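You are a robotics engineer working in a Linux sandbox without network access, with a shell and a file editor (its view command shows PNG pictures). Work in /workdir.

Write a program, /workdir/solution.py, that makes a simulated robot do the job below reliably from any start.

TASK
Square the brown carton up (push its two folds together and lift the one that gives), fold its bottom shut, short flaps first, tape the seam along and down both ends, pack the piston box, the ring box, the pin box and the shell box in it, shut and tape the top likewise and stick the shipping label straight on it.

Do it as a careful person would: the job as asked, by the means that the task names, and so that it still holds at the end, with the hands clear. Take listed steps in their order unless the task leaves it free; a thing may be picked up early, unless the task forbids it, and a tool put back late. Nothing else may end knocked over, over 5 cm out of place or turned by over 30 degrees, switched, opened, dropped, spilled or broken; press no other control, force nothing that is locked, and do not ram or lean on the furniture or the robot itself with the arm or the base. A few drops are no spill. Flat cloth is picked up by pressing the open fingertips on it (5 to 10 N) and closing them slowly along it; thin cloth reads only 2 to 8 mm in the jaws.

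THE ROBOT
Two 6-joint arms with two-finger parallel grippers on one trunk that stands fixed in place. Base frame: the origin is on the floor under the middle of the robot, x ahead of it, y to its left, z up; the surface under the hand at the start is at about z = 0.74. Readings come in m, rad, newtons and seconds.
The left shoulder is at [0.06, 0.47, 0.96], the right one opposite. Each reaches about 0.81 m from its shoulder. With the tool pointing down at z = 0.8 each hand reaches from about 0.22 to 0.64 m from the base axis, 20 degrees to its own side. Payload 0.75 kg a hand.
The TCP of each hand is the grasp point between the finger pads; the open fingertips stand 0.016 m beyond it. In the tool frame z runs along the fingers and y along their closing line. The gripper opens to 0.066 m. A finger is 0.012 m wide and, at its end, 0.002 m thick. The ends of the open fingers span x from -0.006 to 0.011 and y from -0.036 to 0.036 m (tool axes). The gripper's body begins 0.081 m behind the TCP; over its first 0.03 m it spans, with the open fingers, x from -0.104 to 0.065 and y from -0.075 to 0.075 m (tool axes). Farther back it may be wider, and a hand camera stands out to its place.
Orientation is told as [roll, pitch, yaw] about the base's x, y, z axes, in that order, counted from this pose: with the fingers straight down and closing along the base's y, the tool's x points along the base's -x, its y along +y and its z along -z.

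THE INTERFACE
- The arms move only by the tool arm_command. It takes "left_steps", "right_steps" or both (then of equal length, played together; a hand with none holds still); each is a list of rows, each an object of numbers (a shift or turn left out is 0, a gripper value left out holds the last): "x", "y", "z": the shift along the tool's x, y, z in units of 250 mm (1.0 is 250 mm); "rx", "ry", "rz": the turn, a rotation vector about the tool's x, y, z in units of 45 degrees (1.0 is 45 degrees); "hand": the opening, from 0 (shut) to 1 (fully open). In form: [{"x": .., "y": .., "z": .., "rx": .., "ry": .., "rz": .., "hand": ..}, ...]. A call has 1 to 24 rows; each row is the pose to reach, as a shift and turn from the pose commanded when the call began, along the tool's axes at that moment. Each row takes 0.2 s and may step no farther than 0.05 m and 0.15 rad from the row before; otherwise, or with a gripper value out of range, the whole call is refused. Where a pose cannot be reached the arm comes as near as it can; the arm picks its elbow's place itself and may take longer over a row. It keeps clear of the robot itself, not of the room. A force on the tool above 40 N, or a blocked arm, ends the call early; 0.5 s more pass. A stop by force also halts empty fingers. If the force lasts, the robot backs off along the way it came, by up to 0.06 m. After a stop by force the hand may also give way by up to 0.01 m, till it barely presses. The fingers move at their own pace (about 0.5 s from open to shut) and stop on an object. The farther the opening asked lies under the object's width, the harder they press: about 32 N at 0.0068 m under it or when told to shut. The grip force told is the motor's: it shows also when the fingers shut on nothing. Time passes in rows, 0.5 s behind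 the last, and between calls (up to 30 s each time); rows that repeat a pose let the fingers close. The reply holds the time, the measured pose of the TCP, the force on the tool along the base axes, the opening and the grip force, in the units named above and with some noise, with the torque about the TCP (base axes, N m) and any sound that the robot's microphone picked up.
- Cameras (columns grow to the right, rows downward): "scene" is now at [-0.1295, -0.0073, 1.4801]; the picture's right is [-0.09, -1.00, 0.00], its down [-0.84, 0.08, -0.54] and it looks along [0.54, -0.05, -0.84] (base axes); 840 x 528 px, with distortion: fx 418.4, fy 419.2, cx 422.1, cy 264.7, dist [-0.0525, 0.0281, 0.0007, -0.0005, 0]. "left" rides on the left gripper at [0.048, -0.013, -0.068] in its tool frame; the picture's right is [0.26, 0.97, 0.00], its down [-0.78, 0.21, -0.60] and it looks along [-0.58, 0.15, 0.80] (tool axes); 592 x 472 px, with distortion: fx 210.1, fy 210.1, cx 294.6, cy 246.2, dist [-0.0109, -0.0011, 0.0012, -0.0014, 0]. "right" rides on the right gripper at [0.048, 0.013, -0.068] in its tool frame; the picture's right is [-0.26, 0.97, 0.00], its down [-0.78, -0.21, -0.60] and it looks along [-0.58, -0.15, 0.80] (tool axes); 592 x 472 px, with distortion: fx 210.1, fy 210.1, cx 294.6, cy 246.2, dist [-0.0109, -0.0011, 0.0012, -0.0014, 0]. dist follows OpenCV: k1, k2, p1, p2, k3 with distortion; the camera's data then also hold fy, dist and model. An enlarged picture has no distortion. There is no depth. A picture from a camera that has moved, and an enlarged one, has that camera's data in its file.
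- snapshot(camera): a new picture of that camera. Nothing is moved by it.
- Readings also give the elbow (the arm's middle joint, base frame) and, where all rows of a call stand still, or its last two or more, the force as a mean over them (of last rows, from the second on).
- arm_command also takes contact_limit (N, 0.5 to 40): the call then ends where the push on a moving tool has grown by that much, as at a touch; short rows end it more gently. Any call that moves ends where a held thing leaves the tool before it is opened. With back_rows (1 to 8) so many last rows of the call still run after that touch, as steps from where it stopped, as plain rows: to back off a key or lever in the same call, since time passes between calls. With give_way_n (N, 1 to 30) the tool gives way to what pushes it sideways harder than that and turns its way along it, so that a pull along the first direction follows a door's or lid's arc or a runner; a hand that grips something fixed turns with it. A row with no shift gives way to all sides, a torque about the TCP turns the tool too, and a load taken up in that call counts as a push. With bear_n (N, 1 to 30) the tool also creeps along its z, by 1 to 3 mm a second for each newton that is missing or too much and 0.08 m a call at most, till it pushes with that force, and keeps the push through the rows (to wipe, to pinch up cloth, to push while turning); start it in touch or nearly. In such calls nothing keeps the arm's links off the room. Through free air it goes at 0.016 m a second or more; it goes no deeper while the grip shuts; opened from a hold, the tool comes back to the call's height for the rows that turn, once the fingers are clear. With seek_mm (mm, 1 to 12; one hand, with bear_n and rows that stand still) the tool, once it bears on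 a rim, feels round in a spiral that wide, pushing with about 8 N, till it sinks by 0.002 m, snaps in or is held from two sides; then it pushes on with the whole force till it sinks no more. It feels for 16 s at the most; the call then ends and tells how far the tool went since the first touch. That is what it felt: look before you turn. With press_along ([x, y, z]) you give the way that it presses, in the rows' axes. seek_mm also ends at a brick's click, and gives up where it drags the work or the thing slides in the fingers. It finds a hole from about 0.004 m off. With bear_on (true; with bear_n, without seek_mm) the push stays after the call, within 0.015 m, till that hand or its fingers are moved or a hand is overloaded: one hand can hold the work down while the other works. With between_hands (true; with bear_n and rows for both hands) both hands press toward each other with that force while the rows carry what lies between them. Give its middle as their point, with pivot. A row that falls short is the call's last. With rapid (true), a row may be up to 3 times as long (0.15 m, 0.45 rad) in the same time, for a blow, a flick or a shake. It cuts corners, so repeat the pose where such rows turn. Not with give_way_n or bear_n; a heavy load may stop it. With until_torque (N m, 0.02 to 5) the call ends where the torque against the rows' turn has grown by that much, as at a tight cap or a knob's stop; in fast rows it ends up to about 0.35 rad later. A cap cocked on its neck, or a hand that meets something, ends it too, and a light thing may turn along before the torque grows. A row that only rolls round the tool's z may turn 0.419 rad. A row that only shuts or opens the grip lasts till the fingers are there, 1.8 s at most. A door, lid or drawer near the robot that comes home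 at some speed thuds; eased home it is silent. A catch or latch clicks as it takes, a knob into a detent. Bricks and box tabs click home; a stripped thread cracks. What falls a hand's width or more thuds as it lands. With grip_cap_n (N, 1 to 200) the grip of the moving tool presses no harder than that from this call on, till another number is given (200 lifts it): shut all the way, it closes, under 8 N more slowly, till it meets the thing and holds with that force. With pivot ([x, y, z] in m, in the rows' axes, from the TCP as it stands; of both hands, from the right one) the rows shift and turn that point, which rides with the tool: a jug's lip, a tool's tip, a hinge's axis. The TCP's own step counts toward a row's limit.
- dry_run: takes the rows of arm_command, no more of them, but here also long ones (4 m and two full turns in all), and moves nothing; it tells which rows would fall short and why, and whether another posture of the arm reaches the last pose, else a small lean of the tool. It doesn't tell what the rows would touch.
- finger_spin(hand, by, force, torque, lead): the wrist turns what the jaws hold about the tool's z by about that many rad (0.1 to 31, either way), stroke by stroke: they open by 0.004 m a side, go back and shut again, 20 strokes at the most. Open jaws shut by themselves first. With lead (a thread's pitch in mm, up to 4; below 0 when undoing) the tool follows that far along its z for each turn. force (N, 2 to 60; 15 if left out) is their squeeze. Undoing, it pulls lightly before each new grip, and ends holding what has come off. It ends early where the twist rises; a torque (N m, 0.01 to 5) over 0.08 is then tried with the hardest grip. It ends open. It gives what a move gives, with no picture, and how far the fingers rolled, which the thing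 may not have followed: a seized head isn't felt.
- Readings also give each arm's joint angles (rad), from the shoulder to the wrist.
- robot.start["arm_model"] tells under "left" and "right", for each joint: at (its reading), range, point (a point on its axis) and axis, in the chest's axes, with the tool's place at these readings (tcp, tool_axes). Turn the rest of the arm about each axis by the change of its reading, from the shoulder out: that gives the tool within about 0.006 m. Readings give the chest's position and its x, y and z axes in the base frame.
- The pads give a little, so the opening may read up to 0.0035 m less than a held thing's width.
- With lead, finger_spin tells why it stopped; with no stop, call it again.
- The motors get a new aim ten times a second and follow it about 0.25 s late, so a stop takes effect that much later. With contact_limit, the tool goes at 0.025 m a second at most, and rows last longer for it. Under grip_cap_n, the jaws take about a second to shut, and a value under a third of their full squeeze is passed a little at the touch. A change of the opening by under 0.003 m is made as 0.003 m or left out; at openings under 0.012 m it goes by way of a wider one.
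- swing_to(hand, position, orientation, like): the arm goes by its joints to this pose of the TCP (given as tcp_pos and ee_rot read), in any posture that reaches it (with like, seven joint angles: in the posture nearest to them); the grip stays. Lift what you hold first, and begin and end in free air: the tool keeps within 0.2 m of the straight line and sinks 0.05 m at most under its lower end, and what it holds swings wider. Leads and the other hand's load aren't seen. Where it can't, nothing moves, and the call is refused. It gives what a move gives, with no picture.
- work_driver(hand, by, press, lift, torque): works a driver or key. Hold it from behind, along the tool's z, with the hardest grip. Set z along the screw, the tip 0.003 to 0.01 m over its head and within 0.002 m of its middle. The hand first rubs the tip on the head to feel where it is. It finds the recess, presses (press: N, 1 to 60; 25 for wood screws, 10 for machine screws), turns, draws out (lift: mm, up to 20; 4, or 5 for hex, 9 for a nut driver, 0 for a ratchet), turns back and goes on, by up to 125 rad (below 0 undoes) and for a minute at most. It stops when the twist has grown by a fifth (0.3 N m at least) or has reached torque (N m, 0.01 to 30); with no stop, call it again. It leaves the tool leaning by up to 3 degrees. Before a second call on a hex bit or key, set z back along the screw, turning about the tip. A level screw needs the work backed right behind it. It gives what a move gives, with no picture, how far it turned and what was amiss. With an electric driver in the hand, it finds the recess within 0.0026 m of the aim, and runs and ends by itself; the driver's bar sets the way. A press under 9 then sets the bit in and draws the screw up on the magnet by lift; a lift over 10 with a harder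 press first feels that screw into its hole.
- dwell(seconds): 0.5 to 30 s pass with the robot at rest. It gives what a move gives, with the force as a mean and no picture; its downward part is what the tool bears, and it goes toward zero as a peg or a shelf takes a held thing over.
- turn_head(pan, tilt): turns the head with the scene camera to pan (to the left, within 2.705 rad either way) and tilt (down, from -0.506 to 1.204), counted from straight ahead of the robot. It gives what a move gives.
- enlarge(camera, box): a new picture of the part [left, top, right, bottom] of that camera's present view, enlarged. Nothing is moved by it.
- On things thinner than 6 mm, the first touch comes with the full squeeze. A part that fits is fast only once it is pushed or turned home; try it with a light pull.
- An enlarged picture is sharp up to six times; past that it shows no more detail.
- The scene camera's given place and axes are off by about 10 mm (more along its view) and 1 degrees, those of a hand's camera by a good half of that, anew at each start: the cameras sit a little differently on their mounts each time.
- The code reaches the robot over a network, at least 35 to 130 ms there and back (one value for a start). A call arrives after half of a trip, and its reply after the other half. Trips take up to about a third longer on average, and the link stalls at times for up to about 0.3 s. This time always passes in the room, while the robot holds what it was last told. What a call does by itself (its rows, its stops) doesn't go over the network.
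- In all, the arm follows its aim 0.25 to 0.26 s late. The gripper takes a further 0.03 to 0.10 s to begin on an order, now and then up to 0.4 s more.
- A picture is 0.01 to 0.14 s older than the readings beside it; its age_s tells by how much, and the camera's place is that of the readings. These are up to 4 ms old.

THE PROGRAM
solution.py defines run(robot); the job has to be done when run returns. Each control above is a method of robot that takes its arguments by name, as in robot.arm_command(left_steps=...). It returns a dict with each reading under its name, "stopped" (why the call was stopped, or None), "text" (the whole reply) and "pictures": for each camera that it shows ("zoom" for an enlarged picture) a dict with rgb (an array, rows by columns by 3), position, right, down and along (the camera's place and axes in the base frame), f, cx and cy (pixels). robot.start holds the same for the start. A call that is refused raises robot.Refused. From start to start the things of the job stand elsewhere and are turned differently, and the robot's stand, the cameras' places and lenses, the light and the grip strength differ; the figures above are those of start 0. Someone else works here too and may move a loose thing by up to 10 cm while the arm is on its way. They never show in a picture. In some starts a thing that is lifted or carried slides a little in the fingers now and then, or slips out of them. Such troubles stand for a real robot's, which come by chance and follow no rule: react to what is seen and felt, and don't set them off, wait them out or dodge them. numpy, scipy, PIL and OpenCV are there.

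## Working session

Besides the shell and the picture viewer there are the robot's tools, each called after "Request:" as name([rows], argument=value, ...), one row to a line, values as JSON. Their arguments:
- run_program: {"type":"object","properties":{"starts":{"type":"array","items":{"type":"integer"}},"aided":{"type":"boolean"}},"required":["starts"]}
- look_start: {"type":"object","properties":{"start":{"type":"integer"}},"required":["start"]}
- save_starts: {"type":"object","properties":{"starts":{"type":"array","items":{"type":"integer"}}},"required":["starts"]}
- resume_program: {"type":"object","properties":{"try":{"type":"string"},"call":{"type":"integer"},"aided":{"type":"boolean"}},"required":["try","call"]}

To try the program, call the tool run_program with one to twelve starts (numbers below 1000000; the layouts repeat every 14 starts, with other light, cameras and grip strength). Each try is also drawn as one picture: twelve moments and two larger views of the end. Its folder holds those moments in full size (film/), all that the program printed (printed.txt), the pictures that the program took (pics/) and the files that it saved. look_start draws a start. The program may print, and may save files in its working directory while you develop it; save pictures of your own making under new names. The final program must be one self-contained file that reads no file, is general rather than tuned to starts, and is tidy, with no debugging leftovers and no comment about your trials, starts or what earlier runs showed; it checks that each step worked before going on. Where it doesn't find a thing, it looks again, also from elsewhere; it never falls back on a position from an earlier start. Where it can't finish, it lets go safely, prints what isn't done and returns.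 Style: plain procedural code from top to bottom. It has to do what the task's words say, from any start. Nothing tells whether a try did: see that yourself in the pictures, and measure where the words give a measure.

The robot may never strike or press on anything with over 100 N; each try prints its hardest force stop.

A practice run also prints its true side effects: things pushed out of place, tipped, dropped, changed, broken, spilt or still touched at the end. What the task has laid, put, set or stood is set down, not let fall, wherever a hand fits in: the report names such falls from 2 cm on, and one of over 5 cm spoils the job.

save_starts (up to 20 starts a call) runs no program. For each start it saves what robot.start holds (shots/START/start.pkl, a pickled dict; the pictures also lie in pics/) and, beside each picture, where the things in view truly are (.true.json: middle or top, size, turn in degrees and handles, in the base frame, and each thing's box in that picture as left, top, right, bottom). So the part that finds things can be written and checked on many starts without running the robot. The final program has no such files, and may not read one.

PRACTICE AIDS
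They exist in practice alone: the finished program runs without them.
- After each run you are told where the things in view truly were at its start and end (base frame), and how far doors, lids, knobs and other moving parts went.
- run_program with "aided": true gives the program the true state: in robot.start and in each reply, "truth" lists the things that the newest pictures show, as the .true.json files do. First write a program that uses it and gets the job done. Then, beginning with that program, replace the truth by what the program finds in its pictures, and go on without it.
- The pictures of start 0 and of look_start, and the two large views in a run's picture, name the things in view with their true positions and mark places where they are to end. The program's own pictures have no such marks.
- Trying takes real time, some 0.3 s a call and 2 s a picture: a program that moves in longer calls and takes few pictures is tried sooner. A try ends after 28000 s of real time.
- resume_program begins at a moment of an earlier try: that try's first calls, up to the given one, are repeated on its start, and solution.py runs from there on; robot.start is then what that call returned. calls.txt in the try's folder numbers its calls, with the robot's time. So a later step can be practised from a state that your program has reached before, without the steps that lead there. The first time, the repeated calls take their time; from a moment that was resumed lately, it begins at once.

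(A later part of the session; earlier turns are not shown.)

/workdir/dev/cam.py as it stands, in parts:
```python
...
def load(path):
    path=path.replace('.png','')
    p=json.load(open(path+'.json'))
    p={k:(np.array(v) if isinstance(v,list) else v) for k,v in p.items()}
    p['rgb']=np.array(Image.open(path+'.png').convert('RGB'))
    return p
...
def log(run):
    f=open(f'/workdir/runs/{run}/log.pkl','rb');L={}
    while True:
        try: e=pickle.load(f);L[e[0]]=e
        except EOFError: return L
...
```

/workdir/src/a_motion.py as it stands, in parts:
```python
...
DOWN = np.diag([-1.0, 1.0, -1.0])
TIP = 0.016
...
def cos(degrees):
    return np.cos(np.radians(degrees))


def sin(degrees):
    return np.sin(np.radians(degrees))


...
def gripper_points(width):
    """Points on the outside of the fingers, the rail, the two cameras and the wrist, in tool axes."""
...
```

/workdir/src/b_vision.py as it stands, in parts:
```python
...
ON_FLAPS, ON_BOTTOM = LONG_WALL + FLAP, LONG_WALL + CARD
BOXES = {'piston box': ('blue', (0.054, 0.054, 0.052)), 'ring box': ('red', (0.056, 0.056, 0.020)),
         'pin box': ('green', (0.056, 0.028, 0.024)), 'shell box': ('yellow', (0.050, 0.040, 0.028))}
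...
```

```bash
cd /workdir && cat src/e_tape.py src/f_pack.py dev/hooks.py dev/x.sh dev/e1.py dev/off.py dev/plan2.py dev/lg.py dev/fl.py dev/last.sh
```

```text
# ---------------------------------------------------------------- shutting and taping

GUN_MASS, GUN_CENTRE, GUN_NOSE, DROOP = 0.48, vec(0.11, 0.01, 0), pose((0.245, -0.0335, -GUN_HEIGHT)), 45
SHUT = (90, 90, 90, 90)


def pushing(hand, T, force):
    return pressing(hand, T, force, apply(T, (0, 0, TIP)))


def hold_seam(C, H, before, y, force):
    """Lift the left fingers, take them across the carton from one place to another, and keep them pressing there."""
    T = presser(C, y, H, S['skew'])
    advance({'left': [presser(C, before, H + 0.014, S['skew']), raised(T, 0.014), raised(T, 0.004),
                      pushing('left', T, vec(0, 0, -force))]}, 0.05)
    if measured('left')[2, 3] - T[2, 3] > 0.009:
        raise Trouble('the long flaps do not lie flat')


def fold_long_flaps(H, flaps):
    """Fold both long flaps down and leave the left fingers pressing on the seam."""
    C = see_standing(H, flaps, S['carton'])
    start = min(*S['flaps'][[0, 2]], 0) - 20
    S['skew'] = pressing_skew(C, H, start)
    paths = {'left': long_flap_path('left', C, H, start, S['skew'], 0),
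             'right': best_path('right', [long_flap_path('right', C, H, start, skew, roll)
                                          for skew in (0, 20, -20) for roll in ROLLS], 0)}
    goto({'left': paths['left'] + [presser(C, y, H, S['skew']) for y in (-0.016, 0.05)], 'right': paths['right']},
         dict.fromkeys(HANDS, 0))
    check_standing(H, flaps, C)
    advance({hand: paths[hand][1:3] for hand in HANDS}, 0.08)
    advance({hand: [pushing(hand, T, (4 + a / 12) * C[:3, :3] @ (0, SIDE[hand] * cos(a), -sin(a)))
                    for a, T in zip(FOLDING, paths[hand][3:])] for hand in HANDS}, 0.05)
    if measured('right')[2, 3] - paths['right'][-1][2, 3] > 0.008:
        raise Trouble('the long flaps are jammed')
    hold_seam(C, H, 0.033, -0.016, 12)
    advance({'right': [raised(paths['right'][-1], 0.01), shifted(paths['right'][-1], C[:3, :3] @ (0, -0.04, 0.08))]}, 0.1)
    park('right')
    see_standing(H, SHUT, C)
    if min(S['flaps'][[0, 2]]) < 75:
        raise Trouble('a long flap sprang open')
    return C


def lifting_arc(G, hold):
    """The hand's way from the lying gun until that stands on its nose and lies in the jaws as the hold has it."""
    droop = np.degrees(np.arctan2(hold[0, 2], -hold[2, 2]))
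    return [G @ GUN_NOSE @ pose(R=rot('y', a)) @ inv(GUN_NOSE) @ pose(hold[:3, 3], rot('y', droop - a) @ hold[:3, :3])
            for a in np.linspace(0, droop, 6)]


def gun_in_hand():
    return measured('right') @ inv(S['gun hold'])


def bear_gun(hold):
    S['gun hold'] = hold
    S['load']['right'] = (GUN_MASS, apply(inv(hold), GUN_CENTRE))


def check_gun():
    if not 0.012 < opening_of('right') < 0.027:
        S['load']['right'] = NO_LOAD
        raise Trouble('the tape gun is not in the hand')


def carry_gun(q, solids):
    """Swing the held gun to a posture, by the way that keeps it farthest from the solids."""
    now = S['q']['right']
    points = apply(inv(S['gun hold']), np.vstack([corners(solid) for solid in gun_solids(np.eye(4))]))

    def room(postures):
        line = np.vstack([np.linspace(a, b, 12) for a, b in zip([now] + postures, postures)])
        swept = np.vstack([apply(forward('right', between), points) for between in line])
        return min([swept[:, 2].min() - TABLE] + [distance_to(swept, solid) for solid in solids]) / 0.04

    ways = [[q]] + [[np.r_[parking(a)[:5], b[5]], q] for a in (now, q) for b in (q, now)]
    ways += [[parking(now), parking(q), q]]
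    stopped = swing({'right': choose(ways, room)}, 0.16)
    check_gun()
    if stopped:
        raise Trouble('the tape gun met something on its way')


def take_gun():
    """Grip the handle lightly, raise it until the gun stands on its nose, then grip hard and lift."""
    G = see_gun()
    arc = lifting_arc(G, gun_hold(DROOP))
    goto({'right': [raised(arc[0], 0.12)] + arc + [raised(arc[-1], 0.12)]}, {'right': OPEN})
    G = fit_gun(look('right'), G, LYING_SPREAD, 0.01)
    if G is None:
        raise Trouble('the tape gun is no longer where it was')
    arc = lifting_arc(G, gun_hold(DROOP))
    advance({'right': [raised(arc[0], 0.05), arc[0]]}, 0.07)
    squeeze({'right': 0}, grip_cap_n=10)
    check_gun()
    S['load']['right'] = (0.3, np.zeros(3))
    move({'right': arc[1:]}, 0.07)
    squeeze({'right': 0}, grip_cap_n=200)
    bear_gun(gun_hold(DROOP))
    move({'right': raised(arc[-1], 0.12)}, 0.1)
    check_gun()
    return G


def measure_gun():
    """See how the gun lies in the jaws."""
    view, hold = look_closely(look(), apply(gun_in_hand(), (0.09, 0, 0)), 0.19), S['gun hold']
    for turn in (0, -10, 10, -20, 20):
        guess = measured('right') @ inv(pose(hold[:3, 3], rot('y', turn) @ hold[:3, :3]))
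        G = fit_gun(view, guess, (0.008, 0.003, 0.008, 0.04, 0.2, 0.04), 0.025)
        if G is not None:
            return bear_gun(inv(G) @ measured('right'))
    raise Trouble('the tape gun does not lie right in the hand')


def rolling(C, x, z, pitch, normal, force):
    """The aim at which the roller presses on the carton, given that the gun yields a little in the jaws."""
    hold, G = S['gun hold'], rolling_gun(C, x, z, pitch, normal)
    push = -force * C[:3, :3] @ (cos(normal), 0, sin(normal))
    grasp, roller, centre = apply(G, [hold[:3, 3], ROLLER, GUN_CENTRE])
    torque = G[:3, 2] @ (np.cross(roller - grasp, -push) + np.cross(centre - grasp, (0, 0, -9.81 * GUN_MASS)))
    yielded = rot('z', -9 * np.sign(torque) * max(0, abs(torque) - 0.45))
    return pressing('right', G @ pose(hold[:3, 3], yielded @ hold[:3, :3]), push, roller)


def roll(C, leg, speed=0.04):
    """Lead the roller along one leg of its course. Returns what was heard."""
    S['heard'] = ''
    stopped = move({'right': [rolling(C, *step) for step in leg]}, speed, turn=0.3)
    check_gun()
    if stopped:
        raise Trouble('the tape gun was stopped: %s' % stopped)
    return S['heard']


def hovering(C, H):
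    return rolling_gun(C, 0.19, H + 0.03, 250, 0) @ S['gun hold']


def lay_tape(C, H):
    """Roll the tape up the far end, along the seam and down the near end, and cut it."""
    up, along, down, off = tape_course(H)
    solids = obstacles('gun') + [standing_solid(C, H)]
    course = [hovering(C, H)] + [rolling_gun(C, *step[:4]) @ S['gun hold'] for step in up + along + down + off]
    carry_gun(best_posture('right', course)[0], solids)
    measure_gun()
    gun_report('hover')
    roll(C, [(END + 0.035, *up[0][1:])], 0.08)
    gun_report('before')
    for step in up: roll(C, [step]); gun_report(str(step))
    hold_seam(C, H, -0.016, 0.05, 20)
    for step in along + down + off: roll(C, [step]); gun_report(str(step))
    roll(C, [(0, H + 0.1, 275, 90, 0), (0.17, H + 0.1, 260, 90, 0)], 0.1)
    advance({'left': presser(C, 0.07, H + 0.06, S['skew'])}, 0.1)
    park('left')


def put_gun_back(G):
    """Stand the gun on its nose where it lay, lower the handle and let go."""
    arc = lifting_arc(G, S['gun hold'])[::-1]
    path = [raised(arc[0], 0.12)] + arc + [raised(arc[-1], 0.12)]
    carry_gun(best_posture('right', path)[0], obstacles('gun') + [standing_solid(S['carton'], ON_FLAPS)])
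    measure_gun()
    gun_report('over home')
    arc = lifting_arc(G, S['gun hold'])[::-1]
    move({'right': [raised(arc[0], 0.03), arc[0]]}, 0.07)
    S['load']['right'] = (0.3, np.zeros(3))
    squeeze({'right': 0}, grip_cap_n=10)
    move({'right': arc[1:]}, 0.06)
    S['load']['right'] = NO_LOAD
    squeeze({'right': 0.05}, grip_cap_n=200)
    advance({'right': raised(arc[-1], 0.12)}, 0.1)
    park('right')


# ---------------------------------------------------------------- turning over and packing

def turn_over():
    C = see_standing(ON_FLAPS, SHUT, S['carton'])
    options = [{hand: carry_path(hand, turning_over(C, S['packing'], way), roll) for hand, roll in zip(HANDS, rolls)}
               for way in (1, -1) for rolls in itertools.product(ROLLS, ROLLS)]
    paths = choose(options, lambda paths: min(margin(hand, paths[hand], OPEN, obstacles()) for hand in HANDS))
    goto(paths, dict.fromkeys(HANDS, 0.06))
    check_standing(ON_FLAPS, SHUT, C)
    carry(paths, 0.08)
    see_standing(ON_BOTTOM, (0, 0, 0, 0), S['packing'])


def spread_long_flaps():
    """Bend the long flaps outward to make room for the hand."""
    C = see_standing(ON_BOTTOM, S['flaps'], S['carton'])
    options = [{hand: spreading_path(hand, C, ON_BOTTOM, side * SIDE[hand], roll) for hand, roll in zip(HANDS, rolls)}
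               for side in (1, -1) for rolls in itertools.product(ROLLS, ROLLS)]
    paths = choose(options, lambda paths: min(margin(hand, paths[hand], 0, obstacles()) for hand in HANDS))
    goto(paths, dict.fromkeys(HANDS, 0))
    check_standing(ON_BOTTOM, S['flaps'], C)
    advance({hand: paths[hand][1] for hand in HANDS}, 0.06)
    for k in range(2, len(SPREADING) + 1):
        advance({hand: paths[hand][k] for hand in HANDS}, 0.06); show(); angles()
    advance({hand: [paths[hand][-3], raised(paths[hand][-4], 0.08)] for hand in HANDS}, 0.08)
    park()
    see_standing(ON_BOTTOM, (-55, 0, -55, 0), C)


# ======== development hooks
import pickle, os, sys, time
np.set_printoptions(precision=3, suppress=True, linewidth=200)
DEV = {'n': 0, 'truth': {}, 'seen': [], 'pics': 0}
KNOWN = {'clock', 'chest position', 'chest axes', 'head pan, tilt'} | {h + '_' + k for h in HANDS for k in ('tcp_pos', 'ee_rot', 'wrist_force', 'wrist_torque', 'opening', 'grasp_force', 'joint angles', 'elbow')}
_call = call
def call(name, **args):
    r = _call(name, **args); DEV['n'] += 1
    if 'truth' in r:
        DEV['seen'] = [t['name'] for t in r['truth']]; DEV['truth'].update({t['name']: t for t in r['truth']})
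    with open('log.pkl', 'ab') as f:
        pickle.dump((DEV['n'], name, args, {k: v for k, v in r.items() if k != 'pictures'}, {k: S[k] for k in ('aim', 'q', 'offset', 'mount', 'load')}), f)
    who = next((f.name for f in __import__('traceback').extract_stack()[-2::-1] if f.name not in ('play', 'move', 'swing', 'goto', 'squeeze', 'advance', 'park', 'call')), '')
    if r.get('stopped'): print('  #%d %s STOPPED: %s' % (DEV['n'], who, r['stopped'][:110]))
    extra = [l for l in r['text'].split('\n') if l.split(':')[0] not in KNOWN and 'allow a turn' not in l and l != 'taken' and 'of its own' not in l and not l.startswith('stop') and 'mean force' not in l]
    if extra: print('  #%d %s: %s' % (DEV['n'], who, ' | '.join(extra)[:230]))
    return r
def mark(tag=''):
    keep = {k: ({a: b for a, b in v.items() if a != 'pictures'} if k == 'now' else v) for k, v in S.items() if k != 'robot'}
    pickle.dump((keep, DEV), open('state_%d.pkl' % DEV['n'], 'wb')); print('MARK', DEV['n'], tag, 't=%.0f' % S['now']['clock'])
def resume(robot, run, n):
    s, d = pickle.load(open('/workdir/runs/%s/state_%d.pkl' % (run, n), 'rb')); S['adrift']=set(); S.update(s); DEV.update(d); S['robot'] = robot
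    if 'clock' in robot.start: S['now'] = robot.start
def show(*hands, tag=''):
    for hand in hands or HANDS:
        M = measured(hand); A = S['aim'][hand]; r = S['now']
        print('#%d %s %s' % (DEV['n'], tag, hand[0]), M[:3, 3], 'lag', np.round((A[:3, 3] - M[:3, 3]) * 1000).astype(int), np.round(np.degrees(M[:3, :3] @ turn_between(M, A))).astype(int), 'F', np.round(r[hand + '_wrist_force']).astype(int), 'o %.1f' % (r[hand + '_opening'] * 1000), 'BRANCH' if np.abs(joints(hand) - S['q'][hand]).max() > 0.5 else '')
def angles(tag=''):
    out = ['%s=%.0f' % (''.join(w[0] for w in n.split()[2:]), DEV['truth'][n]['now']) for n in DEV['seen'] if abs(DEV['truth'][n].get('now', 0)) > 1.5]
    c = DEV['truth'].get('brown carton', {})
    print('#%d %s' % (DEV['n'], tag), ' '.join(sorted(out)), c.get('centre'), c.get('yaw'), c.get('tilt'))
def snap(point=None, radius=0.2, tag=''):
    look() if point is None else look_closely(S.get('head') or look(), np.array(point, float), radius); angles(tag)
def xyz(T): return '(%.3f %.3f %.0f)'%(T[0,3],T[1,3],heading(T[:3,0]))
from scipy.optimize import least_squares
def carton_true():
    t = DEV['truth']['brown carton']; return t
def true_gun(prior):
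    t = DEV['truth']['red tape gun']
    def res(v):
        G = prior @ nudge(v); y = np.radians(t['yaw'])
        return np.r_[(G[:3, 3] - t['handles'][0]) / 3e-4, (apply(G, (0.0934, 0.017, 0)) - t['centre']) / 3e-4,
                     (np.degrees(np.arccos(G[2, 2])) - t.get('tilt', 0)) / 0.3, (G[1, 0] * np.cos(y) - G[0, 0] * np.sin(y)) / 0.004, v[3:] / 0.1]
    return prior @ nudge(least_squares(res, np.zeros(6)).x)
def gun_report(tag=''):
    if 'red tape gun' not in DEV['seen']: return print('#%d %s (gun unseen)' % (DEV['n'], tag))
    B = gun_in_hand(); G = true_gun(B); g = inv(S['carton']) @ G; b = inv(S['carton']) @ B; h = inv(G) @ measured('right'); t = DEV['truth'].get('brown carton', {})
    print('#%d %s roller' % (DEV['n'], tag), np.round(apply(g, ROLLER) * 1000).astype(int), 'believed', np.round(apply(b, ROLLER) * 1000).astype(int), 'phi %.0f side %.0f twist %.0f droop %.0f' % (np.degrees(np.arctan2(g[2, 0], g[0, 0])) % 360, np.degrees(np.arcsin(g[1, 0])), np.degrees(np.arcsin(g[1, 1])), np.degrees(np.arctan2(h[0, 2], -h[2, 2]))), t.get('centre'), t.get('yaw'))
#!/bin/bash
# x.sh exp.py : solution.py = src + hooks + experiment
cd /workdir; cat src/*.py dev/hooks.py "$@" > solution.py; python3 -m py_compile solution.py
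def run(robot):
    resume(robot,'047_start6',348); H=ON_BOTTOM; C=S['carton']
    paths = {hand: best_path(hand, [short_flap_path(hand, C, H, roll) for roll in ROLLS]) for hand in HANDS}
    goto(paths, dict.fromkeys(HANDS, OPEN))
    advance({hand: paths[hand][1:-2] for hand in HANDS}, 0.06)
    low={'left':blend(paths['left'][-2],paths['left'][-1],0.3),'right':paths['right'][-1]}
    for hold in (2,10,30,90):
        advance({h:[paths[h][-2],low[h]] for h in HANDS},0.06); angles('down')
        for _ in range(max(1,hold//30)): call('dwell',seconds=min(hold,30))
        advance({h:[paths[h][-2],raised(paths[h][-2],0.08)] for h in HANDS},0.06); snap(tag='held %d'%hold)
        call('dwell',seconds=30); snap(tag='30 s later')
    for _ in range(3): call('dwell',seconds=30); snap(tag='30 s later')
import sys,glob,time,pickle,os; sys.path.insert(0,'/workdir/dev')
import cam
from PIL import Image
for f in sorted(glob.glob('/workdir/src/*.py')): exec(compile(open(f).read(),f,'exec'))
np.set_printoptions(precision=3, suppress=True, linewidth=200)
def state(run,n=None):
    f=sorted(glob.glob(f'/workdir/runs/{run}/state_*.pkl'),key=lambda f:int(f.split('_')[-1][:-4]))[0] if n is None else f'/workdir/runs/{run}/state_{n}.pkl'
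    s,d=pickle.load(open(f,'rb')); S.update(s); return d
def pics(run,kind): return sorted(glob.glob(f'/workdir/runs/{run}/pics/*_{kind}.png'),key=lambda f:int(os.path.basename(f).split('_')[0]))
def view_of(f,camera='scene'):
    p=cam.load(f); v=digest(p,camera); v['rgb']=p['rgb']; return v
def overlay(v,parts,col=(255,0,255),im=None):
    im=v['rgb'].copy() if im is None else im
    for part in parts: cv2.polylines(im,[cv2.convexHull(np.clip(pixels(v,part),-5000,5000).round().astype(np.int32))],True,col,1)
    return im
def classes(v):
    im=np.full(v['rgb'].shape,128,np.uint8)
    for k,c in dict(mat=(60,110,100),dark=(0,0,0),white=(255,255,255),brown=(170,120,70),orange=(255,128,0),yellow=(255,255,0),red=(255,0,0),blue=(0,0,255),green=(0,255,0)).items(): im[v[k]]=c
    return im
def save(tiles,cols,name='m1.png',scale=1):
    h=max(t.shape[0] for t in tiles); w=max(t.shape[1] for t in tiles); out=np.zeros((h*((len(tiles)+cols-1)//cols),w*cols,3),np.uint8)
    for i,t in enumerate(tiles): out[i//cols*h:i//cols*h+t.shape[0],i%cols*w:i%cols*w+t.shape[1]]=t
    Image.fromarray(cv2.resize(out,None,fx=scale,fy=scale,interpolation=cv2.INTER_AREA if scale<1 else cv2.INTER_NEAREST)).save('/workdir/'+name)
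"""offline: plan all 14 layouts from the truth"""
exec(open('/workdir/dev/off.py').read())
import layouts
state('036_start6')
FRONT={0:.284,1:.221,2:.277,3:.214,4:.237,5:.238,6:.221,7:.245,8:.222,9:.215,10:.253,11:.263,12:.221,13:.215}
LEFT={0:.521,1:.576,2:.525,3:.373,4:.476,5:.482,6:.568,7:.589,8:.488,9:.583,10:.583,11:.66,12:.664,13:.63}
GUN={0:(.39,-.519),2:(.39,-.519),4:(.34,-.569),6:(.34,-.469),10:(.39,-.469),12:(.34,-.369)}
def setup(s):
    T=layouts.truth(s); f,l=FRONT[s],LEFT[s]
    S['mat']=np.array([[[f,l]],[[1,l]],[[1,l-1.28]],[[f,l-1.28]]],np.float32)
    g=GUN.get(s) or T['red tape gun']['handles'][0][:2]; t=T['shipping label']
    S['things']={'gun':gun_solids(spot(*g,10,GUN_HEIGHT)),'feeder':feeder_solids(spot(*t['centre'][:2],t['yaw']+90,FEEDER_HEIGHT))}
    for n in BOXES:
        if n in T: h=np.array(BOXES[n][1])/2; S['things'][n]=[(spot(*T[n]['centre'][:2],T[n]['yaw'],h[2]),h)]
    return spot(*T['brown carton']['centre'][:2],T['brown carton']['yaw'])
def xyz(T): return '(%.2f %.2f %.0f)'%(T[0,3],T[1,3],heading(T[:3,0]))
if __name__=='__main__':
  for s in map(int,sys.argv[1:] or range(14)):
    F=setup(s); t0=time.time()
    try:
        plan_bench(F); print(s,'tape',xyz(S['taping']),'%.2f'%taping_margin(S['taping']),'pack',xyz(S['packing']),'open',xyz(S['opening']),'%.0fs'%(time.time()-t0),end=' ')
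        zones=work_zones(F)
        for k in range(9):
            names=[n for n in BOXES if n in S['things'] and in_the_way(n,zones)]
            if not names: break
            names.sort(key=lambda name: np.linalg.norm(S['things'][name][0][0][:3, 3] - shoulder('left')))
            hand,hold,w,T=shifting_plan(names[0],zones,[flat_solid(F)]); S['things'][names[0]]=[(T,S['things'][names[0]][0][1])]
            print('| %s %s t%.0f (%.2f %.2f)'%(names[0][:4],hand[0],np.degrees(np.arccos(-hold[2,2])),*T[:2,3]),end=' ')
        print('%.0fs'%(time.time()-t0),end=' ')
        goal=blend(F,S['opening'],min(1.0,1.0/np.linalg.norm(turn_between(F,S['opening'])+1e-9)))
        M=lambda h,ps,w=OPEN:max(margin(h,p,w,obstacles()) for p in ps)
        P,C,O=S['packing'],S['taping'],S['opening']
        r={'drag':[M(h,[dragging_path(h,F,goal,r) for r in (0,180,90,270)],0) for h in HANDS],'open':[best_posture(h,opening_paths(O)[h])[1]/.15 for h in HANDS]}
        for n,keys in dict(stand=standing_up(shifted(O,(0,.02,0)),P),slb=sliding(P,C,ON_FLAPS),slt=sliding(P,C,ON_BOTTOM),flipA=turning_over(P,P,1),flipB=turning_over(P,P,-1)).items(): r[n]=[M(h,[carry_path(h,keys,x) for x in ROLLS]) for h in HANDS]
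        r['short']=[min(M(h,[short_flap_path(h,P,H,x) for x in ROLLS]) for H in (ON_FLAPS,ON_BOTTOM)) for h in HANDS]
        for side in (1,-1): r['spread%d'%side]=[M(h,[spreading_path(h,P,ON_BOTTOM,side*SIDE[h],x) for x in ROLLS],0) for h in HANDS]
        r['longR']=[M('right',[long_flap_path('right',C,H,a,0,x) for x in ROLLS],0) for H,a in ((ON_FLAPS,-20),(ON_BOTTOM,-65))]
        print('\n    weak',{k:np.round(v,1).tolist() for k,v in r.items() if min(v)<.6},'skew',pressing_skew(C,ON_FLAPS,-20),pressing_skew(C,ON_BOTTOM,-65))
    except Trouble as e: print(s,'TROUBLE',e)
#!/usr/bin/env python3
"""lg.py run first last : tip positions, lag and force per call"""
exec(open('/workdir/dev/off.py').read())
L=cam.log(sys.argv[1])
for n in range(int(sys.argv[2]),int(sys.argv[3])+1):
    if n not in L or 'clock' not in L[n][3]: continue
    _,name,args,r,st=L[n]; S.update(st); S['now']=r
    out=[]
    for h in HANDS:
        if h+'_steps' in args or len(sys.argv)>4:
            M=measured(h); out.append('%s tip %s lag %s F %s o%.0f'%(h[0],np.round((apply(M,(0,0,TIP))-(0,0,TABLE))*1000).astype(int),np.round((S['aim'][h][:3,3]-M[:3,3])*1000).astype(int),np.round(r[h+'_wrist_force']).astype(int),r[h+'_opening']*1000))
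    print(n,' | '.join(out),'STOP' if r.get('stopped') else '')
#!/usr/bin/env python3
"""fl.py run first last : flap angles per call"""
exec(open('/workdir/dev/off.py').read())
L=cam.log(sys.argv[1])
for n in range(int(sys.argv[2]),int(sys.argv[3])+1):
    if n in L and 'clock' in L[n][3]:
        r=L[n][3]; c=[t for t in r.get('truth',[]) if t['name']=='brown carton']
        print(n,' '.join(sorted('%s=%.0f'%(''.join(w[0] for w in t['name'].split()[2:]),t['now']) for t in r.get('truth',[]) if abs(t.get('now',0))>1.5 and 'carton' in t['name'])),(c[0]['centre'],c[0]['yaw']) if c else '')
#!/bin/bash
# last.sh pattern n cols scale : montage of last n matching pictures of newest run
d=$(ls -d /workdir/runs/* | tail -1); cd $d/pics; /workdir/dev/mont.py /workdir/m1.png $3 $4 $(ls *.png | grep -E "$1" | sort -n | tail -$2); echo $d
```

```bash
cd /workdir && ls runs | tail -15 && ls runs/047_start6 && cat dev/layouts.py && python3 -c "
import json,glob
f=sorted(glob.glob('shots/6/*.true.json')+glob.glob('shots/6/pics/*scene*.true.json'))
print(f)
for t in json.load(open(f[0])) if isinstance(json.load(open(f[0])),list) else json.load(open(f[0])).items(): print(t)
" | cut -c1-400
```

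```text
036_start3
036_start5
036_start6
037_start6
038_start6
039_start6
040_start6
041_start6
042_start6
043_start6
044_start6
045_start6
046_start6
047_start6
048_start6
calls.txt
film
film.png
log.pkl
pics
printed.txt
solution.py
state_316.pkl
state_331.pkl
state_348.pkl
import json,glob,pickle,numpy as np,cv2,os
def truth(s):
    d={}
    for f in glob.glob(f'/workdir/shots/{s}/pics/*.true.json'):
        T=json.load(open(f)); T=T if isinstance(T,list) else T['things']
        d.update({t['name']:t for t in T})
    if 'brown carton' not in d:
        t=d['brown carton inside']; a=np.radians(t['yaw']); d['brown carton']=dict(centre=[round(t['top'][0]-.045*np.sin(a),3),round(t['top'][1]+.045*np.cos(a),3),.742],yaw=t['yaw'])
    return d
if __name__=='__main__':
    tiles=[]
    for s in range(14):
        d=truth(s); im=np.full((260,480,3),255,np.uint8); k=360
        def px(p): return np.c_[(0.6-p[:,1])*k,(0.85-p[:,0])*k].round().astype(np.int32)
        def rect(c,yaw,x0,x1,y0,y1,col,w=-1):
            a=np.radians(yaw); R=np.array([[np.cos(a),-np.sin(a)],[np.sin(a),np.cos(a)]]); P=px(np.array([[x0,y0],[x1,y0],[x1,y1],[x0,y1]])@R.T+c[:2])
            cv2.fillPoly(im,[P],col) if w<0 else cv2.polylines(im,[P],True,col,w)
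        for y in np.arange(-.6,.61,.1): cv2.polylines(im,[px(np.array([[.1,y],[.85,y]]))],False,(225,225,225) if abs(y)>.01 else (150,150,150))
        for x in np.arange(.2,.81,.1): cv2.polylines(im,[px(np.array([[x,-.8],[x,.6]]))],False,(225,225,225))
        c=d['brown carton']; rect(c['centre'],c['yaw'],-.105,.255,-.127,.127,(200,160,110))
        rect(np.array([.34,-.08]),-38,-.105,.105,-.075,.075,(0,0,0),1); rect(np.array([.34,-.08]),-38,.12,.3,-.03,.03,(255,120,0),1)
        for n,col in (('piston',(0,0,255)),('ring',(255,0,0)),('pin',(0,150,0)),('shell',(230,200,0))):
            t=d.get(n+' box')
            if t: rect(t['centre'],t['yaw'],-t['size'][0]/2,t['size'][0]/2,-t['size'][1]/2,t['size'][1]/2,col)
        t=d.get('shipping label')
        if t: rect(t['centre'],t['yaw'],-.06,.06,-.033,.085,(60,60,60)); rect(t['centre'],t['yaw'],-.038,.038,-.057,.057,(255,0,255),1)
        g=d.get('red tape gun')
        if g: rect(g['handles'][0],g['yaw'],-.06,.247,-.01,.01,(255,0,0)); rect(g['handles'][0],g['yaw'],.07,.18,-.03,.08,(255,120,0))
        cv2.putText(im,str(s),(5,20),0,.7,(0,0,0),2); im[-1]=0; im[:,-1]=0; tiles.append(im)
        print(s,c['centre'][:2],c['yaw'],'label',t and (t['centre'][:2],t['yaw']),'gun',g and g['handles'][0][:2])
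    tiles.append(np.zeros_like(im))
    cv2.imwrite('/workdir/m1.png',np.vstack([np.hstack(tiles[i:i+3]) for i in range(0,15,3)])[...,::-1])
['shots/6/pics/000_scene.true.json']
('time_s', 0.0)
('things', [{'name': 'brown carton', 'centre': [0.415, 0.035, 0.742], 'size': [0.21, 0.101, 0.004], 'yaw': -90.0, 'tilt': 0, 'foot_top_z': [0.74, 0.743]}, {'name': 'piston box', 'centre': [0.56, 0.275, 0.766], 'size': [0.054, 0.054, 0.052], 'yaw': -33.0, 'tilt': 0, 'foot_top_z': [0.74, 0.792], 'box': [295, 151, 330, 188]}, {'name': 'brown carton inside', 'top': [0.37, 0.035, 0.818], 'size': [0.198
```

View /workdir/start0/pics/000_scene.png

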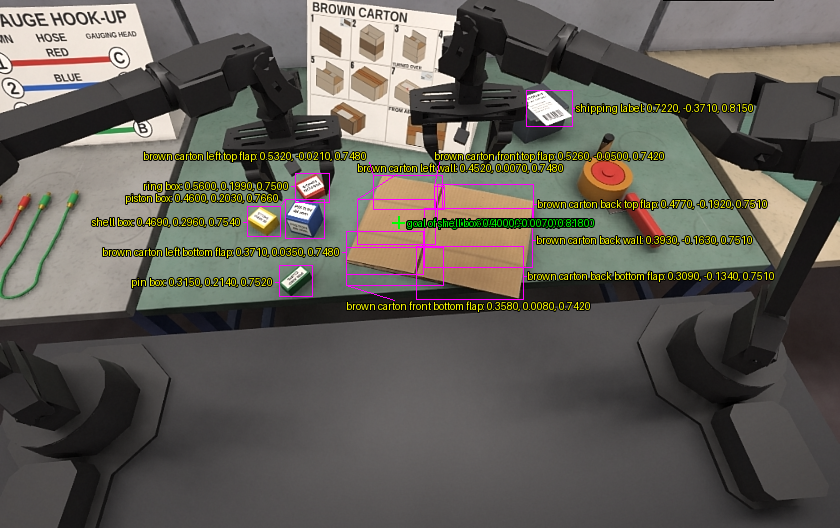

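```bash
cd /workdir && python3 dev/layouts.py && cp m1.png m2.png && python3 - <<'E'
import json
for t in json.load(open('shots/6/pics/000_scene.true.json'))['things']: print(t)
E
ls runs/047_start6/pics | sort -n | tail -5; tail -30 runs/047_start6/printed.txt | cut -c1-250
```

```text
0 [np.float64(0.443), np.float64(-0.022)] -109.0 label ([0.722, -0.371], -67.0) gun None
1 [0.426, -0.011] -74.0 label ([0.625, -0.335], -85.0) gun [0.34, -0.469]
2 [0.452, -0.059] -87.0 label ([0.696, -0.315], -117.0) gun None
3 [0.331, -0.148] -105.0 label ([0.586, -0.512], -116.0) gun [0.24, -0.669]
4 [np.float64(0.428), np.float64(-0.101)] -78.0 label ([0.711, -0.368], -115.0) gun None
5 [0.355, -0.126] -3.0 label ([0.649, -0.426], -104.0) gun [0.34, -0.569]
6 [0.415, 0.035] -90.0 label ([0.615, -0.31], -90.0) gun None
7 [0.416, 0.003] -96.0 label ([0.714, -0.285], -88.0) gun [0.34, -0.469]
8 [0.416, -0.106] -83.0 label ([0.611, -0.372], -108.0) gun [0.34, -0.569]
9 [0.449, 0.121] -97.0 label ([0.717, -0.242], -63.0) gun [0.34, -0.419]
10 [0.404, 0.024] -71.0 label ([0.639, -0.248], -109.0) gun None
11 [0.443, 0.142] -83.0 label ([0.686, -0.21], -91.0) gun [0.39, -0.369]
12 [0.461, 0.123] -72.0 label ([0.672, -0.2], -76.0) gun None
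13 [0.415, 0.085] -90.0 label ([0.615, -0.26], -90.0) gun [0.34, -0.419]
{'name': 'brown carton', 'centre': [0.415, 0.035, 0.742], 'size': [0.21, 0.101, 0.004], 'yaw': -90.0, 'tilt': 0, 'foot_top_z': [0.74, 0.743]}
{'name': 'piston box', 'centre': [0.56, 0.275, 0.766], 'size': [0.054, 0.054, 0.052], 'yaw': -33.0, 'tilt': 0, 'foot_top_z': [0.74, 0.792], 'box': [295, 151, 330, 188]}
{'name': 'brown carton inside', 'top': [0.37, 0.035, 0.818], 'size': [0.198, 0.138], 'yaw': -90.0}
{'name': 'ring box', 'centre': [0.335, 0.339, 0.75], 'size': [0.056, 0.056, 0.02], 'yaw': -177.0, 'tilt': 0, 'foot_top_z': [0.74, 0.76], 'box': [256, 237, 287, 264]}
{'name': 'pin box', 'centre': [0.611, 0.187, 0.752], 'size': [0.056, 0.028, 0.024], 'yaw': -18.0, 'tilt': 0, 'foot_top_z': [0.74, 0.764], 'box': [341, 146, 361, 171]}
{'name': 'shell box', 'centre': [0.448, 0.37, 0.754], 'size': [0.05, 0.04, 0.028], 'yaw': -120.0, 'tilt': 0, 'foot_top_z': [0.74, 0.768], 'box': [252, 196, 283, 223]}
{'name': 'shipping label', 'centre': [0.615, -0.31, 0.815], 'size': [0.076, 0.114, 0.0], 'yaw': -90.0, 'tilt': 0, 'foot_top_z': [0.814, 0.816], 'box': [532, 122, 571, 155]}
{'name': 'brown carton back bottom flap', 'centre': [0.326, -0.115, 0.751], 'handles': [[0.296, -0.149, 0.751]], 'moves': 'turns', 'axis': [0.0, -1.0, 0.0], 'pivot': [0.364, -0.115, 0.751], 'now': 0.0, 'shut_open': [90.0, 0.0], 'box': [431, 237, 527, 268]}
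{'name': 'brown carton back wall', 'centre': [0.415, -0.115, 0.751], 'moves': 'turns', 'axis': [-1.0, 0.0, 0.0], 'pivot': [0.415, -0.22, 0.749], 'now': 178.0, 'shut_open': [90.0, 0.0], 'box': [429, 202, 524, 239]}
{'name': 'brown carton front bottom flap', 'centre': [0.326, 0.035, 0.742], 'handles': [[0.296, 0.069, 0.742]], 'moves': 'turns', 'axis': [0.0, 1.0, 0.0], 'pivot': [0.364, 0.035, 0.742], 'now': 0.0, 'shut_open': [90.0, 0.0], 'box': [362, 240, 457, 271]}
{'name': 'brown carton left bottom flap', 'centre': [0.33, 0.065, 0.748], 'handles': [[0.3, 0.041, 0.749]], 'moves': 'turns', 'axis': [0.0, -1.0, 0.03], 'pivot': [0.368, 0.065, 0.748], 'now': 0.0, 'shut_open': [90.0, 0.0], 'box': [362, 237, 429, 268]}
{'name': 'brown carton left wall', 'centre': [0.415, 0.065, 0.748], 'moves': 'turns', 'axis': [-1.0, 0.0, 0.0], 'pivot': [0.415, -0.01, 0.749], 'now': 2.0, 'shut_open': [90.0, 0.0], 'box': [363, 203, 430, 239]}
{'name': 'brown carton back top flap', 'centre': [0.504, -0.115, 0.751], 'handles': [[0.534, -0.115, 0.751]], 'moves': 'turns', 'axis': [0.0, 1.0, 0.0], 'pivot': [0.466, -0.115, 0.751], 'now': 0.0, 'shut_open': [90.0, 0.0], 'box': [430, 178, 516, 203]}
{'name': 'brown carton front top flap', 'centre': [0.504, 0.035, 0.742], 'handles': [[0.534, 0.035, 0.742]], 'moves': 'turns', 'axis': [0.0, -1.0, 0.0], 'pivot': [0.466, 0.035, 0.742], 'now': 0.0, 'shut_open': [90.0, 0.0], 'box': [427, 180, 430, 203]}
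{'name': 'brown carton left top flap', 'centre': [0.5, 0.065, 0.748], 'handles': [[0.53, 0.065, 0.748]], 'moves': 'turns', 'axis': [0.0, 1.0, -0.03], 'pivot': [0.462, 0.065, 0.748], 'now': 0.0, 'shut_open': [90.0, 0.0], 'box': [367, 180, 428, 205]}
{'name': 'label feeder', 'centre': [0.641, -0.31, 0.777], 'size': [0.12, 0.118, 0.075], 'yaw': -90.0, 'tilt': 0, 'foot_top_z': [0.74, 0.815], 'box': [516, 116, 577, 167]}
403_zoom.png
404_scene.json
404_scene.png
405_zoom.json
405_zoom.png
slid (0.379 0.017 -89) flaps [89.941 89.975 89.945 89.975] shear 89.7 q 1.00
#316  bbf=91 fbf=91 lbf=100 lw=89 rbf=99 rw=89 [0.304, 0.02, 0.866] -89.0 90
MARK 316  t=549
flipped (0.383 0.019 -91) flaps [-0.033  0.442 -0.213  0.547] shear 91.0 q 1.00
#331   [0.462, 0.023, 0.792] -90.0 90
MARK 331  t=579
#339  l [0.304 0.025 0.922] lag [-7  0 -2] [0 1 0] F [ 6 -5  0] o 0.0 
#339  r [0.461 0.011 0.917] lag [ 6 -5 -2] [ 0  0 -1] F [-10  -6   0] o 0.0 
#339  bbf=91 btf=-10 bw=91 fbf=91 ftf=-10 lw=89 rbf=96 rw=89 [0.461, 0.029, 0.792] -88.0 90
#340  l [0.282 0.026 0.915] lag [-8 -1 -5] [ 0  1 -1] F [ 8 -7  2] o 0.0 
#340  r [0.483 0.014 0.912] lag [ 8 -8 -5] [-1  0 -1] F [-12  -6   0] o 0.0 
#340  bbf=91 btf=-29 bw=91 fbf=91 ftf=-26 lw=89 rbf=96 rw=89 [0.461, 0.031, 0.792] -87.0 90
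#341  l [0.262 0.024 0.9  ] lag [-7  2 -8] [ 1  1 -1] F [ 4 -1  7] o 0.0 
#341  r [0.502 0.015 0.897] lag [  7  -9 -10] [-1  0 -1] F [-13  -6   4] o 0.0 
#341  bbf=91 btf=-52 bw=91 fbf=91 ftf=-49 lw=89 rbf=96 rw=89 [0.462, 0.031, 0.792] -87.0 90
#342  l [0.253 0.023 0.875] lag [-7  3 -8] [ 1  1 -1] F [ 4 -2  6] o 0.0 
#342  r [0.514 0.014 0.875] lag [  3  -8 -12] [-1  1 -1] F [-8 -4  5] o 0.0 
#342  bbf=91 btf=-78 bw=91 fbf=91 ftf=-74 lw=89 rbf=96 rw=89 [0.462, 0.031, 0.792] -87.0 90
#343  l [0.253 0.022 0.853] lag [-6  3 -7] [1 1 0] F [3 0 7] o 0.0 
#343  r [0.516 0.015 0.858] lag [  0  -9 -16] [-2  1  0] F [3 4 6] o 0.0 
#343  bbf=91 btf=-103 bw=91 fbf=91 ftf=-95 lw=89 rbf=96 rw=89 [0.461, 0.031, 0.792] -87.0 90
#344  l [0.258 0.022 0.832] lag [-2  3 -5] [1 1 0] F [-2  3  7] o 0.0 
#344  r [0.512 0.012 0.839] lag [ -3  -6 -16] [-1  1  0] F [10  9  2] o 0.0 
#344  bbf=91 btf=-126 bw=91 fbf=91 ftf=-114 lbf=98 lw=89 rbf=96 rw=89 [0.461, 0.029, 0.792] -88.0 90
spread (0.384 0.021 -89) flaps [-65.275   0.477 -56.491   0.39 ] shear 90.9 q 1.00
#348  rw=89 [0.462, 0.026, 0.792] -89.0 90
MARK 348  t=604
#350  rw=89 [0.462, 0.026, 0.792] -89.0 90
```

View /workdir/runs/047_start6/film.png

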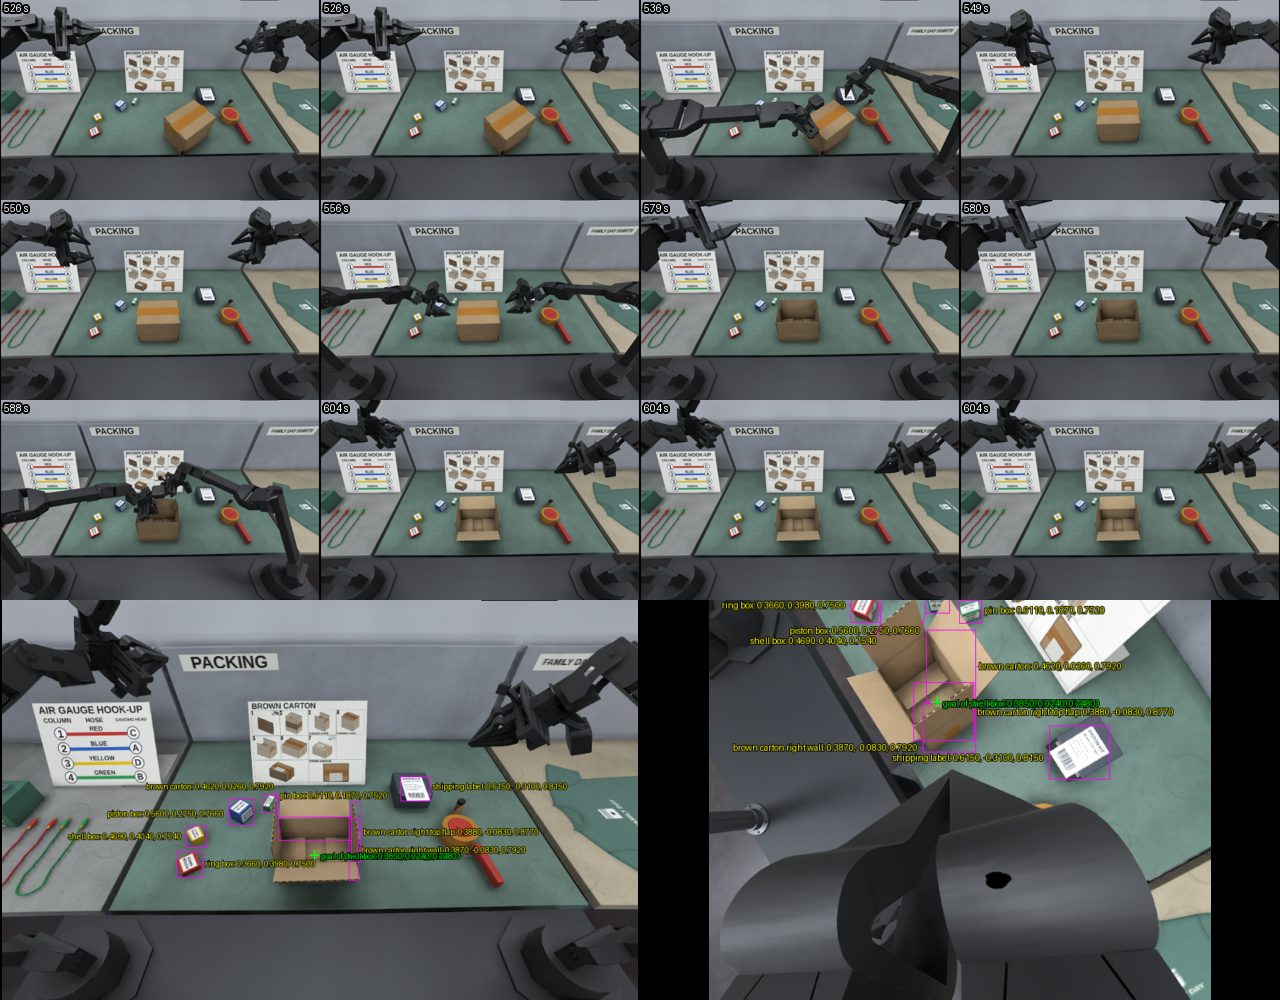

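```bash
cd /workdir && cat > dev/slots.py <<'E'
exec(open('/workdir/dev/off.py').read())
from scipy.optimize import differential_evolution
H=ON_BOTTOM; FL=0.0074
def Rz(a): c,s=np.cos(a),np.sin(a); return np.array([[c,-s,0],[s,c,0],[0,0,1.]])
def Ry(a): c,s=np.cos(a),np.sin(a); return np.array([[c,0,s],[0,1.,0],[-s,0,c]])
def Rx(a): c,s=np.cos(a),np.sin(a); return np.array([[1.,0,0],[0,c,-s],[0,s,c]])
def dense(width):
    half=width/2; z=np.array([-0.055,-0.032,-0.01,TIP]); zz=np.linspace(-0.055,TIP,10)
    x0=np.interp(zz,z,[-.027,-.018,-.011,-.002]); x1=np.interp(zz,z,[.027,.021,.015,.009]); y=np.interp(zz,z,[min(.075,half+.03),half+.02,half+.012,half+.002])
    P=[(x,s*yy,k) for a,b,y_,k in zip(x0,x1,y,zz) for x in (a,(a+b)/2,b) for s in (-1,1) for yy in (y_,(y_+half)/2,half)]
    g=gripper_points(width); return np.vstack([P,g[g[:,2]<-.06]])
names=list(BOXES); HALF=[np.array(BOXES[n][1])/2 for n in names]
PTS={}
def sd(P,c,R,h):
    d=np.abs((P-c)@R)-h; return (np.linalg.norm(np.maximum(d,0),axis=1)+np.minimum(d.max(1),0)).min()
SG=np.array(list(itertools.product((-1,-.5,0,.5,1),(-1,-.5,0,.5,1),(1,))))
def gaps(v,across,flip):
    out={}; placed=[]
    for i,h in enumerate(HALF):
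        x,y,yaw,tilt,lean,off=v[6*i:6*i+6]; h=h if across[i] else h[[1,0,2]]   # h[1] is between the jaws
        Rb=Rz(np.radians(90+yaw+180*flip[i])); c=np.array([x,y,FL+h[2]]); top=c+(SG*h)@Rb.T
        out['wall',i]=min(.075-np.abs(top[:,1]).max(),.105-np.abs(top[:,0]).max())
        out['sweep',i]=np.hypot(.105-np.abs(top[:,0]),.1012-top[:,2]-.002).min()-.0765
        key=(i,across[i]); PTS.setdefault(key,dense(2*h[1]+.005))
        Rl=Ry(np.radians(lean))@Rb; cl=c+(0,0,.004+h[1]*abs(np.sin(np.radians(lean))))
        P=cl+((PTS[key]-(.004,0,0))@(Ry(np.radians(tilt))@DOWN).T+(off*(h[0]-.012),0,h[2]+.002))@Rl.T
        low=P[:,2]; oy=np.abs(P[:,1])-.075; ox=np.abs(P[:,0])-.105
        out['short',i]=np.where(low<.2,-ox,1).min()
        out['long',i]=np.where(low<H,-oy,np.where(oy<0,np.hypot(oy,low-H),1)).min()
        out['flap',i]=np.where(oy>0,(low-H)*sin(60)-oy*cos(60),1).min()+.005
        for j,(c2,R2,h2,top2) in enumerate(placed):
            a=top.copy(); a[:,2]=c2[2]; b=top2.copy(); b[:,2]=c[2]
            out['box',i,j]=min(sd(a,c2,R2,h2+(0,0,1)),sd(b,c,Rb,h+(0,0,1))); out['fing',i,j]=sd(P,c2,R2,h2)+.002
        placed.append((c,Rb,h,top))
    return out
def cost(v,across,flip):
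    g=np.array(list(gaps(v,across,flip).values())); return np.log(np.exp(-g/.001).sum())*.001+1e-5*np.abs(v[2::6]).sum()+2e-5*np.abs(v[4::6]).sum()+1e-5*np.abs(v[3::6]).sum()
if __name__=='__main__':
    from scipy.optimize import minimize
    starts={'Q2':([-.008,-.038,-.028,.038,.042,-.018,.031,.042],(1,1,1,1)),'Q':([0,-.04,-.032,.04,.03,.008,.03,.05],(1,1,0,0)),
     'Q3':([-.008,-.038,.028,.038,-.03,.04,.045,-.02],(1,1,1,1)),'Q4':([-.008,-.04,-.028,.04,.03,.05,.046,-.005],(1,1,0,1)),'Q5':([0,-.04,-.03,.036,.034,.055,.034,.012],(1,1,0,0))}
    sc=np.tile([.01,.01,10,10,10,1],4)
    for name,(xy,across) in starts.items():
      for f2,f3 in itertools.product((0,1),(0,1)):
        flip=(0,1,f2,f3); best=None
        for f0 in (0,1):
            fl=(f0,1-f0,f2,f3); v=np.zeros(24); v[0::6]=xy[0::2]; v[1::6]=xy[1::2]; v[4::6]=-np.array(xy[0::2])*250
            if best is None or cost(v,across,fl)<best[0]: best=(cost(v,across,fl),fl,v)
        _,fl,v=best
        r=minimize(lambda u:1000*cost(u*sc,across,fl),v/sc,method='L-BFGS-B',bounds=[(-7,7),(-7,7),(-4.5,4.5),(-2,2),(-1.8,1.8),(-1,1)]*4,options=dict(maxiter=60,eps=1e-3))
        v=r.x*sc; g=gaps(v,across,fl); print(name,fl,'min %.1f'%(1000*min(g.values())),' | '.join('%.0f %.0f y%.0f t%.0f l%.0f o%.1f'%(a[0]*1e3,a[1]*1e3,*a[2:]) for a in v.reshape(4,6)),flush=True)
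E
time python3 dev/slots.py
```

```text
Q2 (1, 0, 0, 0) min 0.2 -11 -39 y0 t0 l0 o-0.0 | -28 37 y0 t-3 l4 o-0.2 | 50 -17 y3 t7 l-12 o0.1 | 31 41 y0 t-3 l-4 o-0.1
Q2 (1, 0, 0, 1) min -3.3 -15 -38 y0 t-0 l1 o-0.0 | -28 37 y0 t-3 l5 o-0.2 | 35 -18 y2 t9 l-2 o-0.0 | 31 41 y-0 t3 l-5 o0.2
Q2 (1, 0, 1, 0) min -0.7 -12 -41 y-0 t1 l-1 o-0.0 | -28 33 y1 t-10 l1 o-0.6 | 40 -17 y14 t-20 l-4 o-0.4 | 31 42 y0 t-3 l-2 o-0.1
Q2 (1, 0, 1, 1) min -1.5 -12 -39 y-0 t0 l-0 o-0.0 | -28 35 y0 t-10 l3 o-0.5 | 41 -17 y4 t-20 l-6 o-0.2 | 31 39 y-0 t9 l-3 o0.4
Q (1, 0, 0, 0) min 5.3 -0 -41 y-0 t-0 l-0 o-0.1 | -38 37 y-0 t-6 l10 o-0.3 | 30 7 y-0 t-0 l-5 o0.1 | 25 48 y-0 t-8 l-2 o-0.7
Q (1, 0, 0, 1) min 5.3 -0 -41 y-0 t-0 l-0 o-0.1 | -38 37 y-0 t-6 l10 o-0.3 | 30 7 y-0 t-0 l-5 o0.2 | 24 48 y-0 t10 l-2 o0.5
Q (1, 0, 1, 0) min 5.2 -0 -43 y-0 t0 l-0 o-0.3 | -38 41 y-0 t-6 l9 o-0.4 | 24 5 y-0 t-5 l-1 o0.8 | 25 47 y0 t-5 l-2 o-0.8
Q (1, 0, 1, 1) min 5.1 -0 -43 y-0 t-0 l-0 o-0.3 | -37 41 y-0 t-6 l10 o-0.3 | 25 4 y-0 t-5 l-1 o0.3 | 25 46 y-0 t9 l-1 o0.4
Q3 (1, 0, 0, 0) min -2.9 -14 -38 y0 t-0 l1 o-0.0 | 28 37 y-0 t-3 l-6 o-0.1 | -30 39 y-0 t-3 l6 o-0.1 | 44 -20 y0 t0 l-8 o0.0
Q3 (1, 0, 0, 1) min -2.9 -14 -38 y-0 t0 l1 o-0.0 | 28 37 y0 t-3 l-6 o-0.1 | -30 39 y-0 t-3 l6 o-0.1 | 45 -20 y0 t-1 l-8 o-0.0
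Q3 (1, 0, 1, 0) min -2.9 -14 -38 y0 t-0 l1 o-0.0 | 28 37 y-0 t-3 l-5 o-0.1 | -30 26 y-6 t3 l6 o0.2 | 45 -20 y0 t-0 l-8 o-0.0
Q3 (1, 0, 1, 1) min -2.8 -14 -38 y0 t0 l1 o-0.0 | 28 37 y0 t-3 l-6 o-0.1 | -30 21 y-8 t4 l7 o0.2 | 44 -20 y0 t-0 l-7 o0.0
Q4 (1, 0, 0, 0) min 1.9 -10 -43 y-0 t-0 l0 o-0.0 | -34 39 y0 t-5 l5 o-0.2 | 33 43 y-0 t-5 l-6 o-0.2 | 39 -2 y-0 t0 l-10 o0.5
Q4 (1, 0, 0, 1) min 1.9 -10 -41 y-0 t0 l0 o-0.1 | -36 38 y-0 t-4 l7 o-0.3 | 31 42 y0 t-5 l-4 o-0.2 | 39 -3 y-0 t-0 l-8 o-0.7
Q4 (1, 0, 1, 0) min 1.9 -10 -41 y-0 t0 l0 o-0.1 | -33 38 y-0 t-4 l5 o-0.3 | 28 38 y-0 t7 l-2 o0.3 | 39 -7 y-0 t0 l-8 o1.0
Q4 (1, 0, 1, 1) min 1.9 -10 -43 y-0 t0 l0 o-0.1 | -33 38 y0 t-4 l5 o-0.3 | 28 39 y-0 t8 l-2 o0.3 | 39 -5 y-0 t-5 l-8 o-0.6
Q5 (1, 0, 0, 0) min 5.4 -0 -41 y-0 t-0 l-0 o-0.2 | -38 34 y-0 t-5 l9 o-0.3 | 30 54 y-0 t-18 l-6 o-0.4 | 25 13 y-0 t-0 l-3 o0.0
Q5 (1, 0, 0, 1) min 5.3 -0 -41 y-0 t-0 l-0 o-0.2 | -38 34 y-0 t-5 l10 o-0.3 | 30 54 y-0 t-18 l-6 o-0.4 | 25 13 y-0 t2 l-2 o0.1
Q5 (1, 0, 1, 0) min -4.4 -17 -40 y-0 t0 l0 o-0.0 | -34 35 y0 t-2 l1 o-0.2 | 50 -14 y42 t-5 l-13 o1.0 | 23 20 y-1 t0 l2 o0.0
Q5 (1, 0, 1, 1) min -5.0 -17 -40 y-0 t-0 l-0 o-0.0 | -34 35 y-0 t-2 l1 o-0.1 | 52 -13 y40 t-3 l-14 o1.0 | 22 19 y0 t-0 l-1 o0.0
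real	1m7.364s
user	1m38.890s
sys	0m0.072s
```

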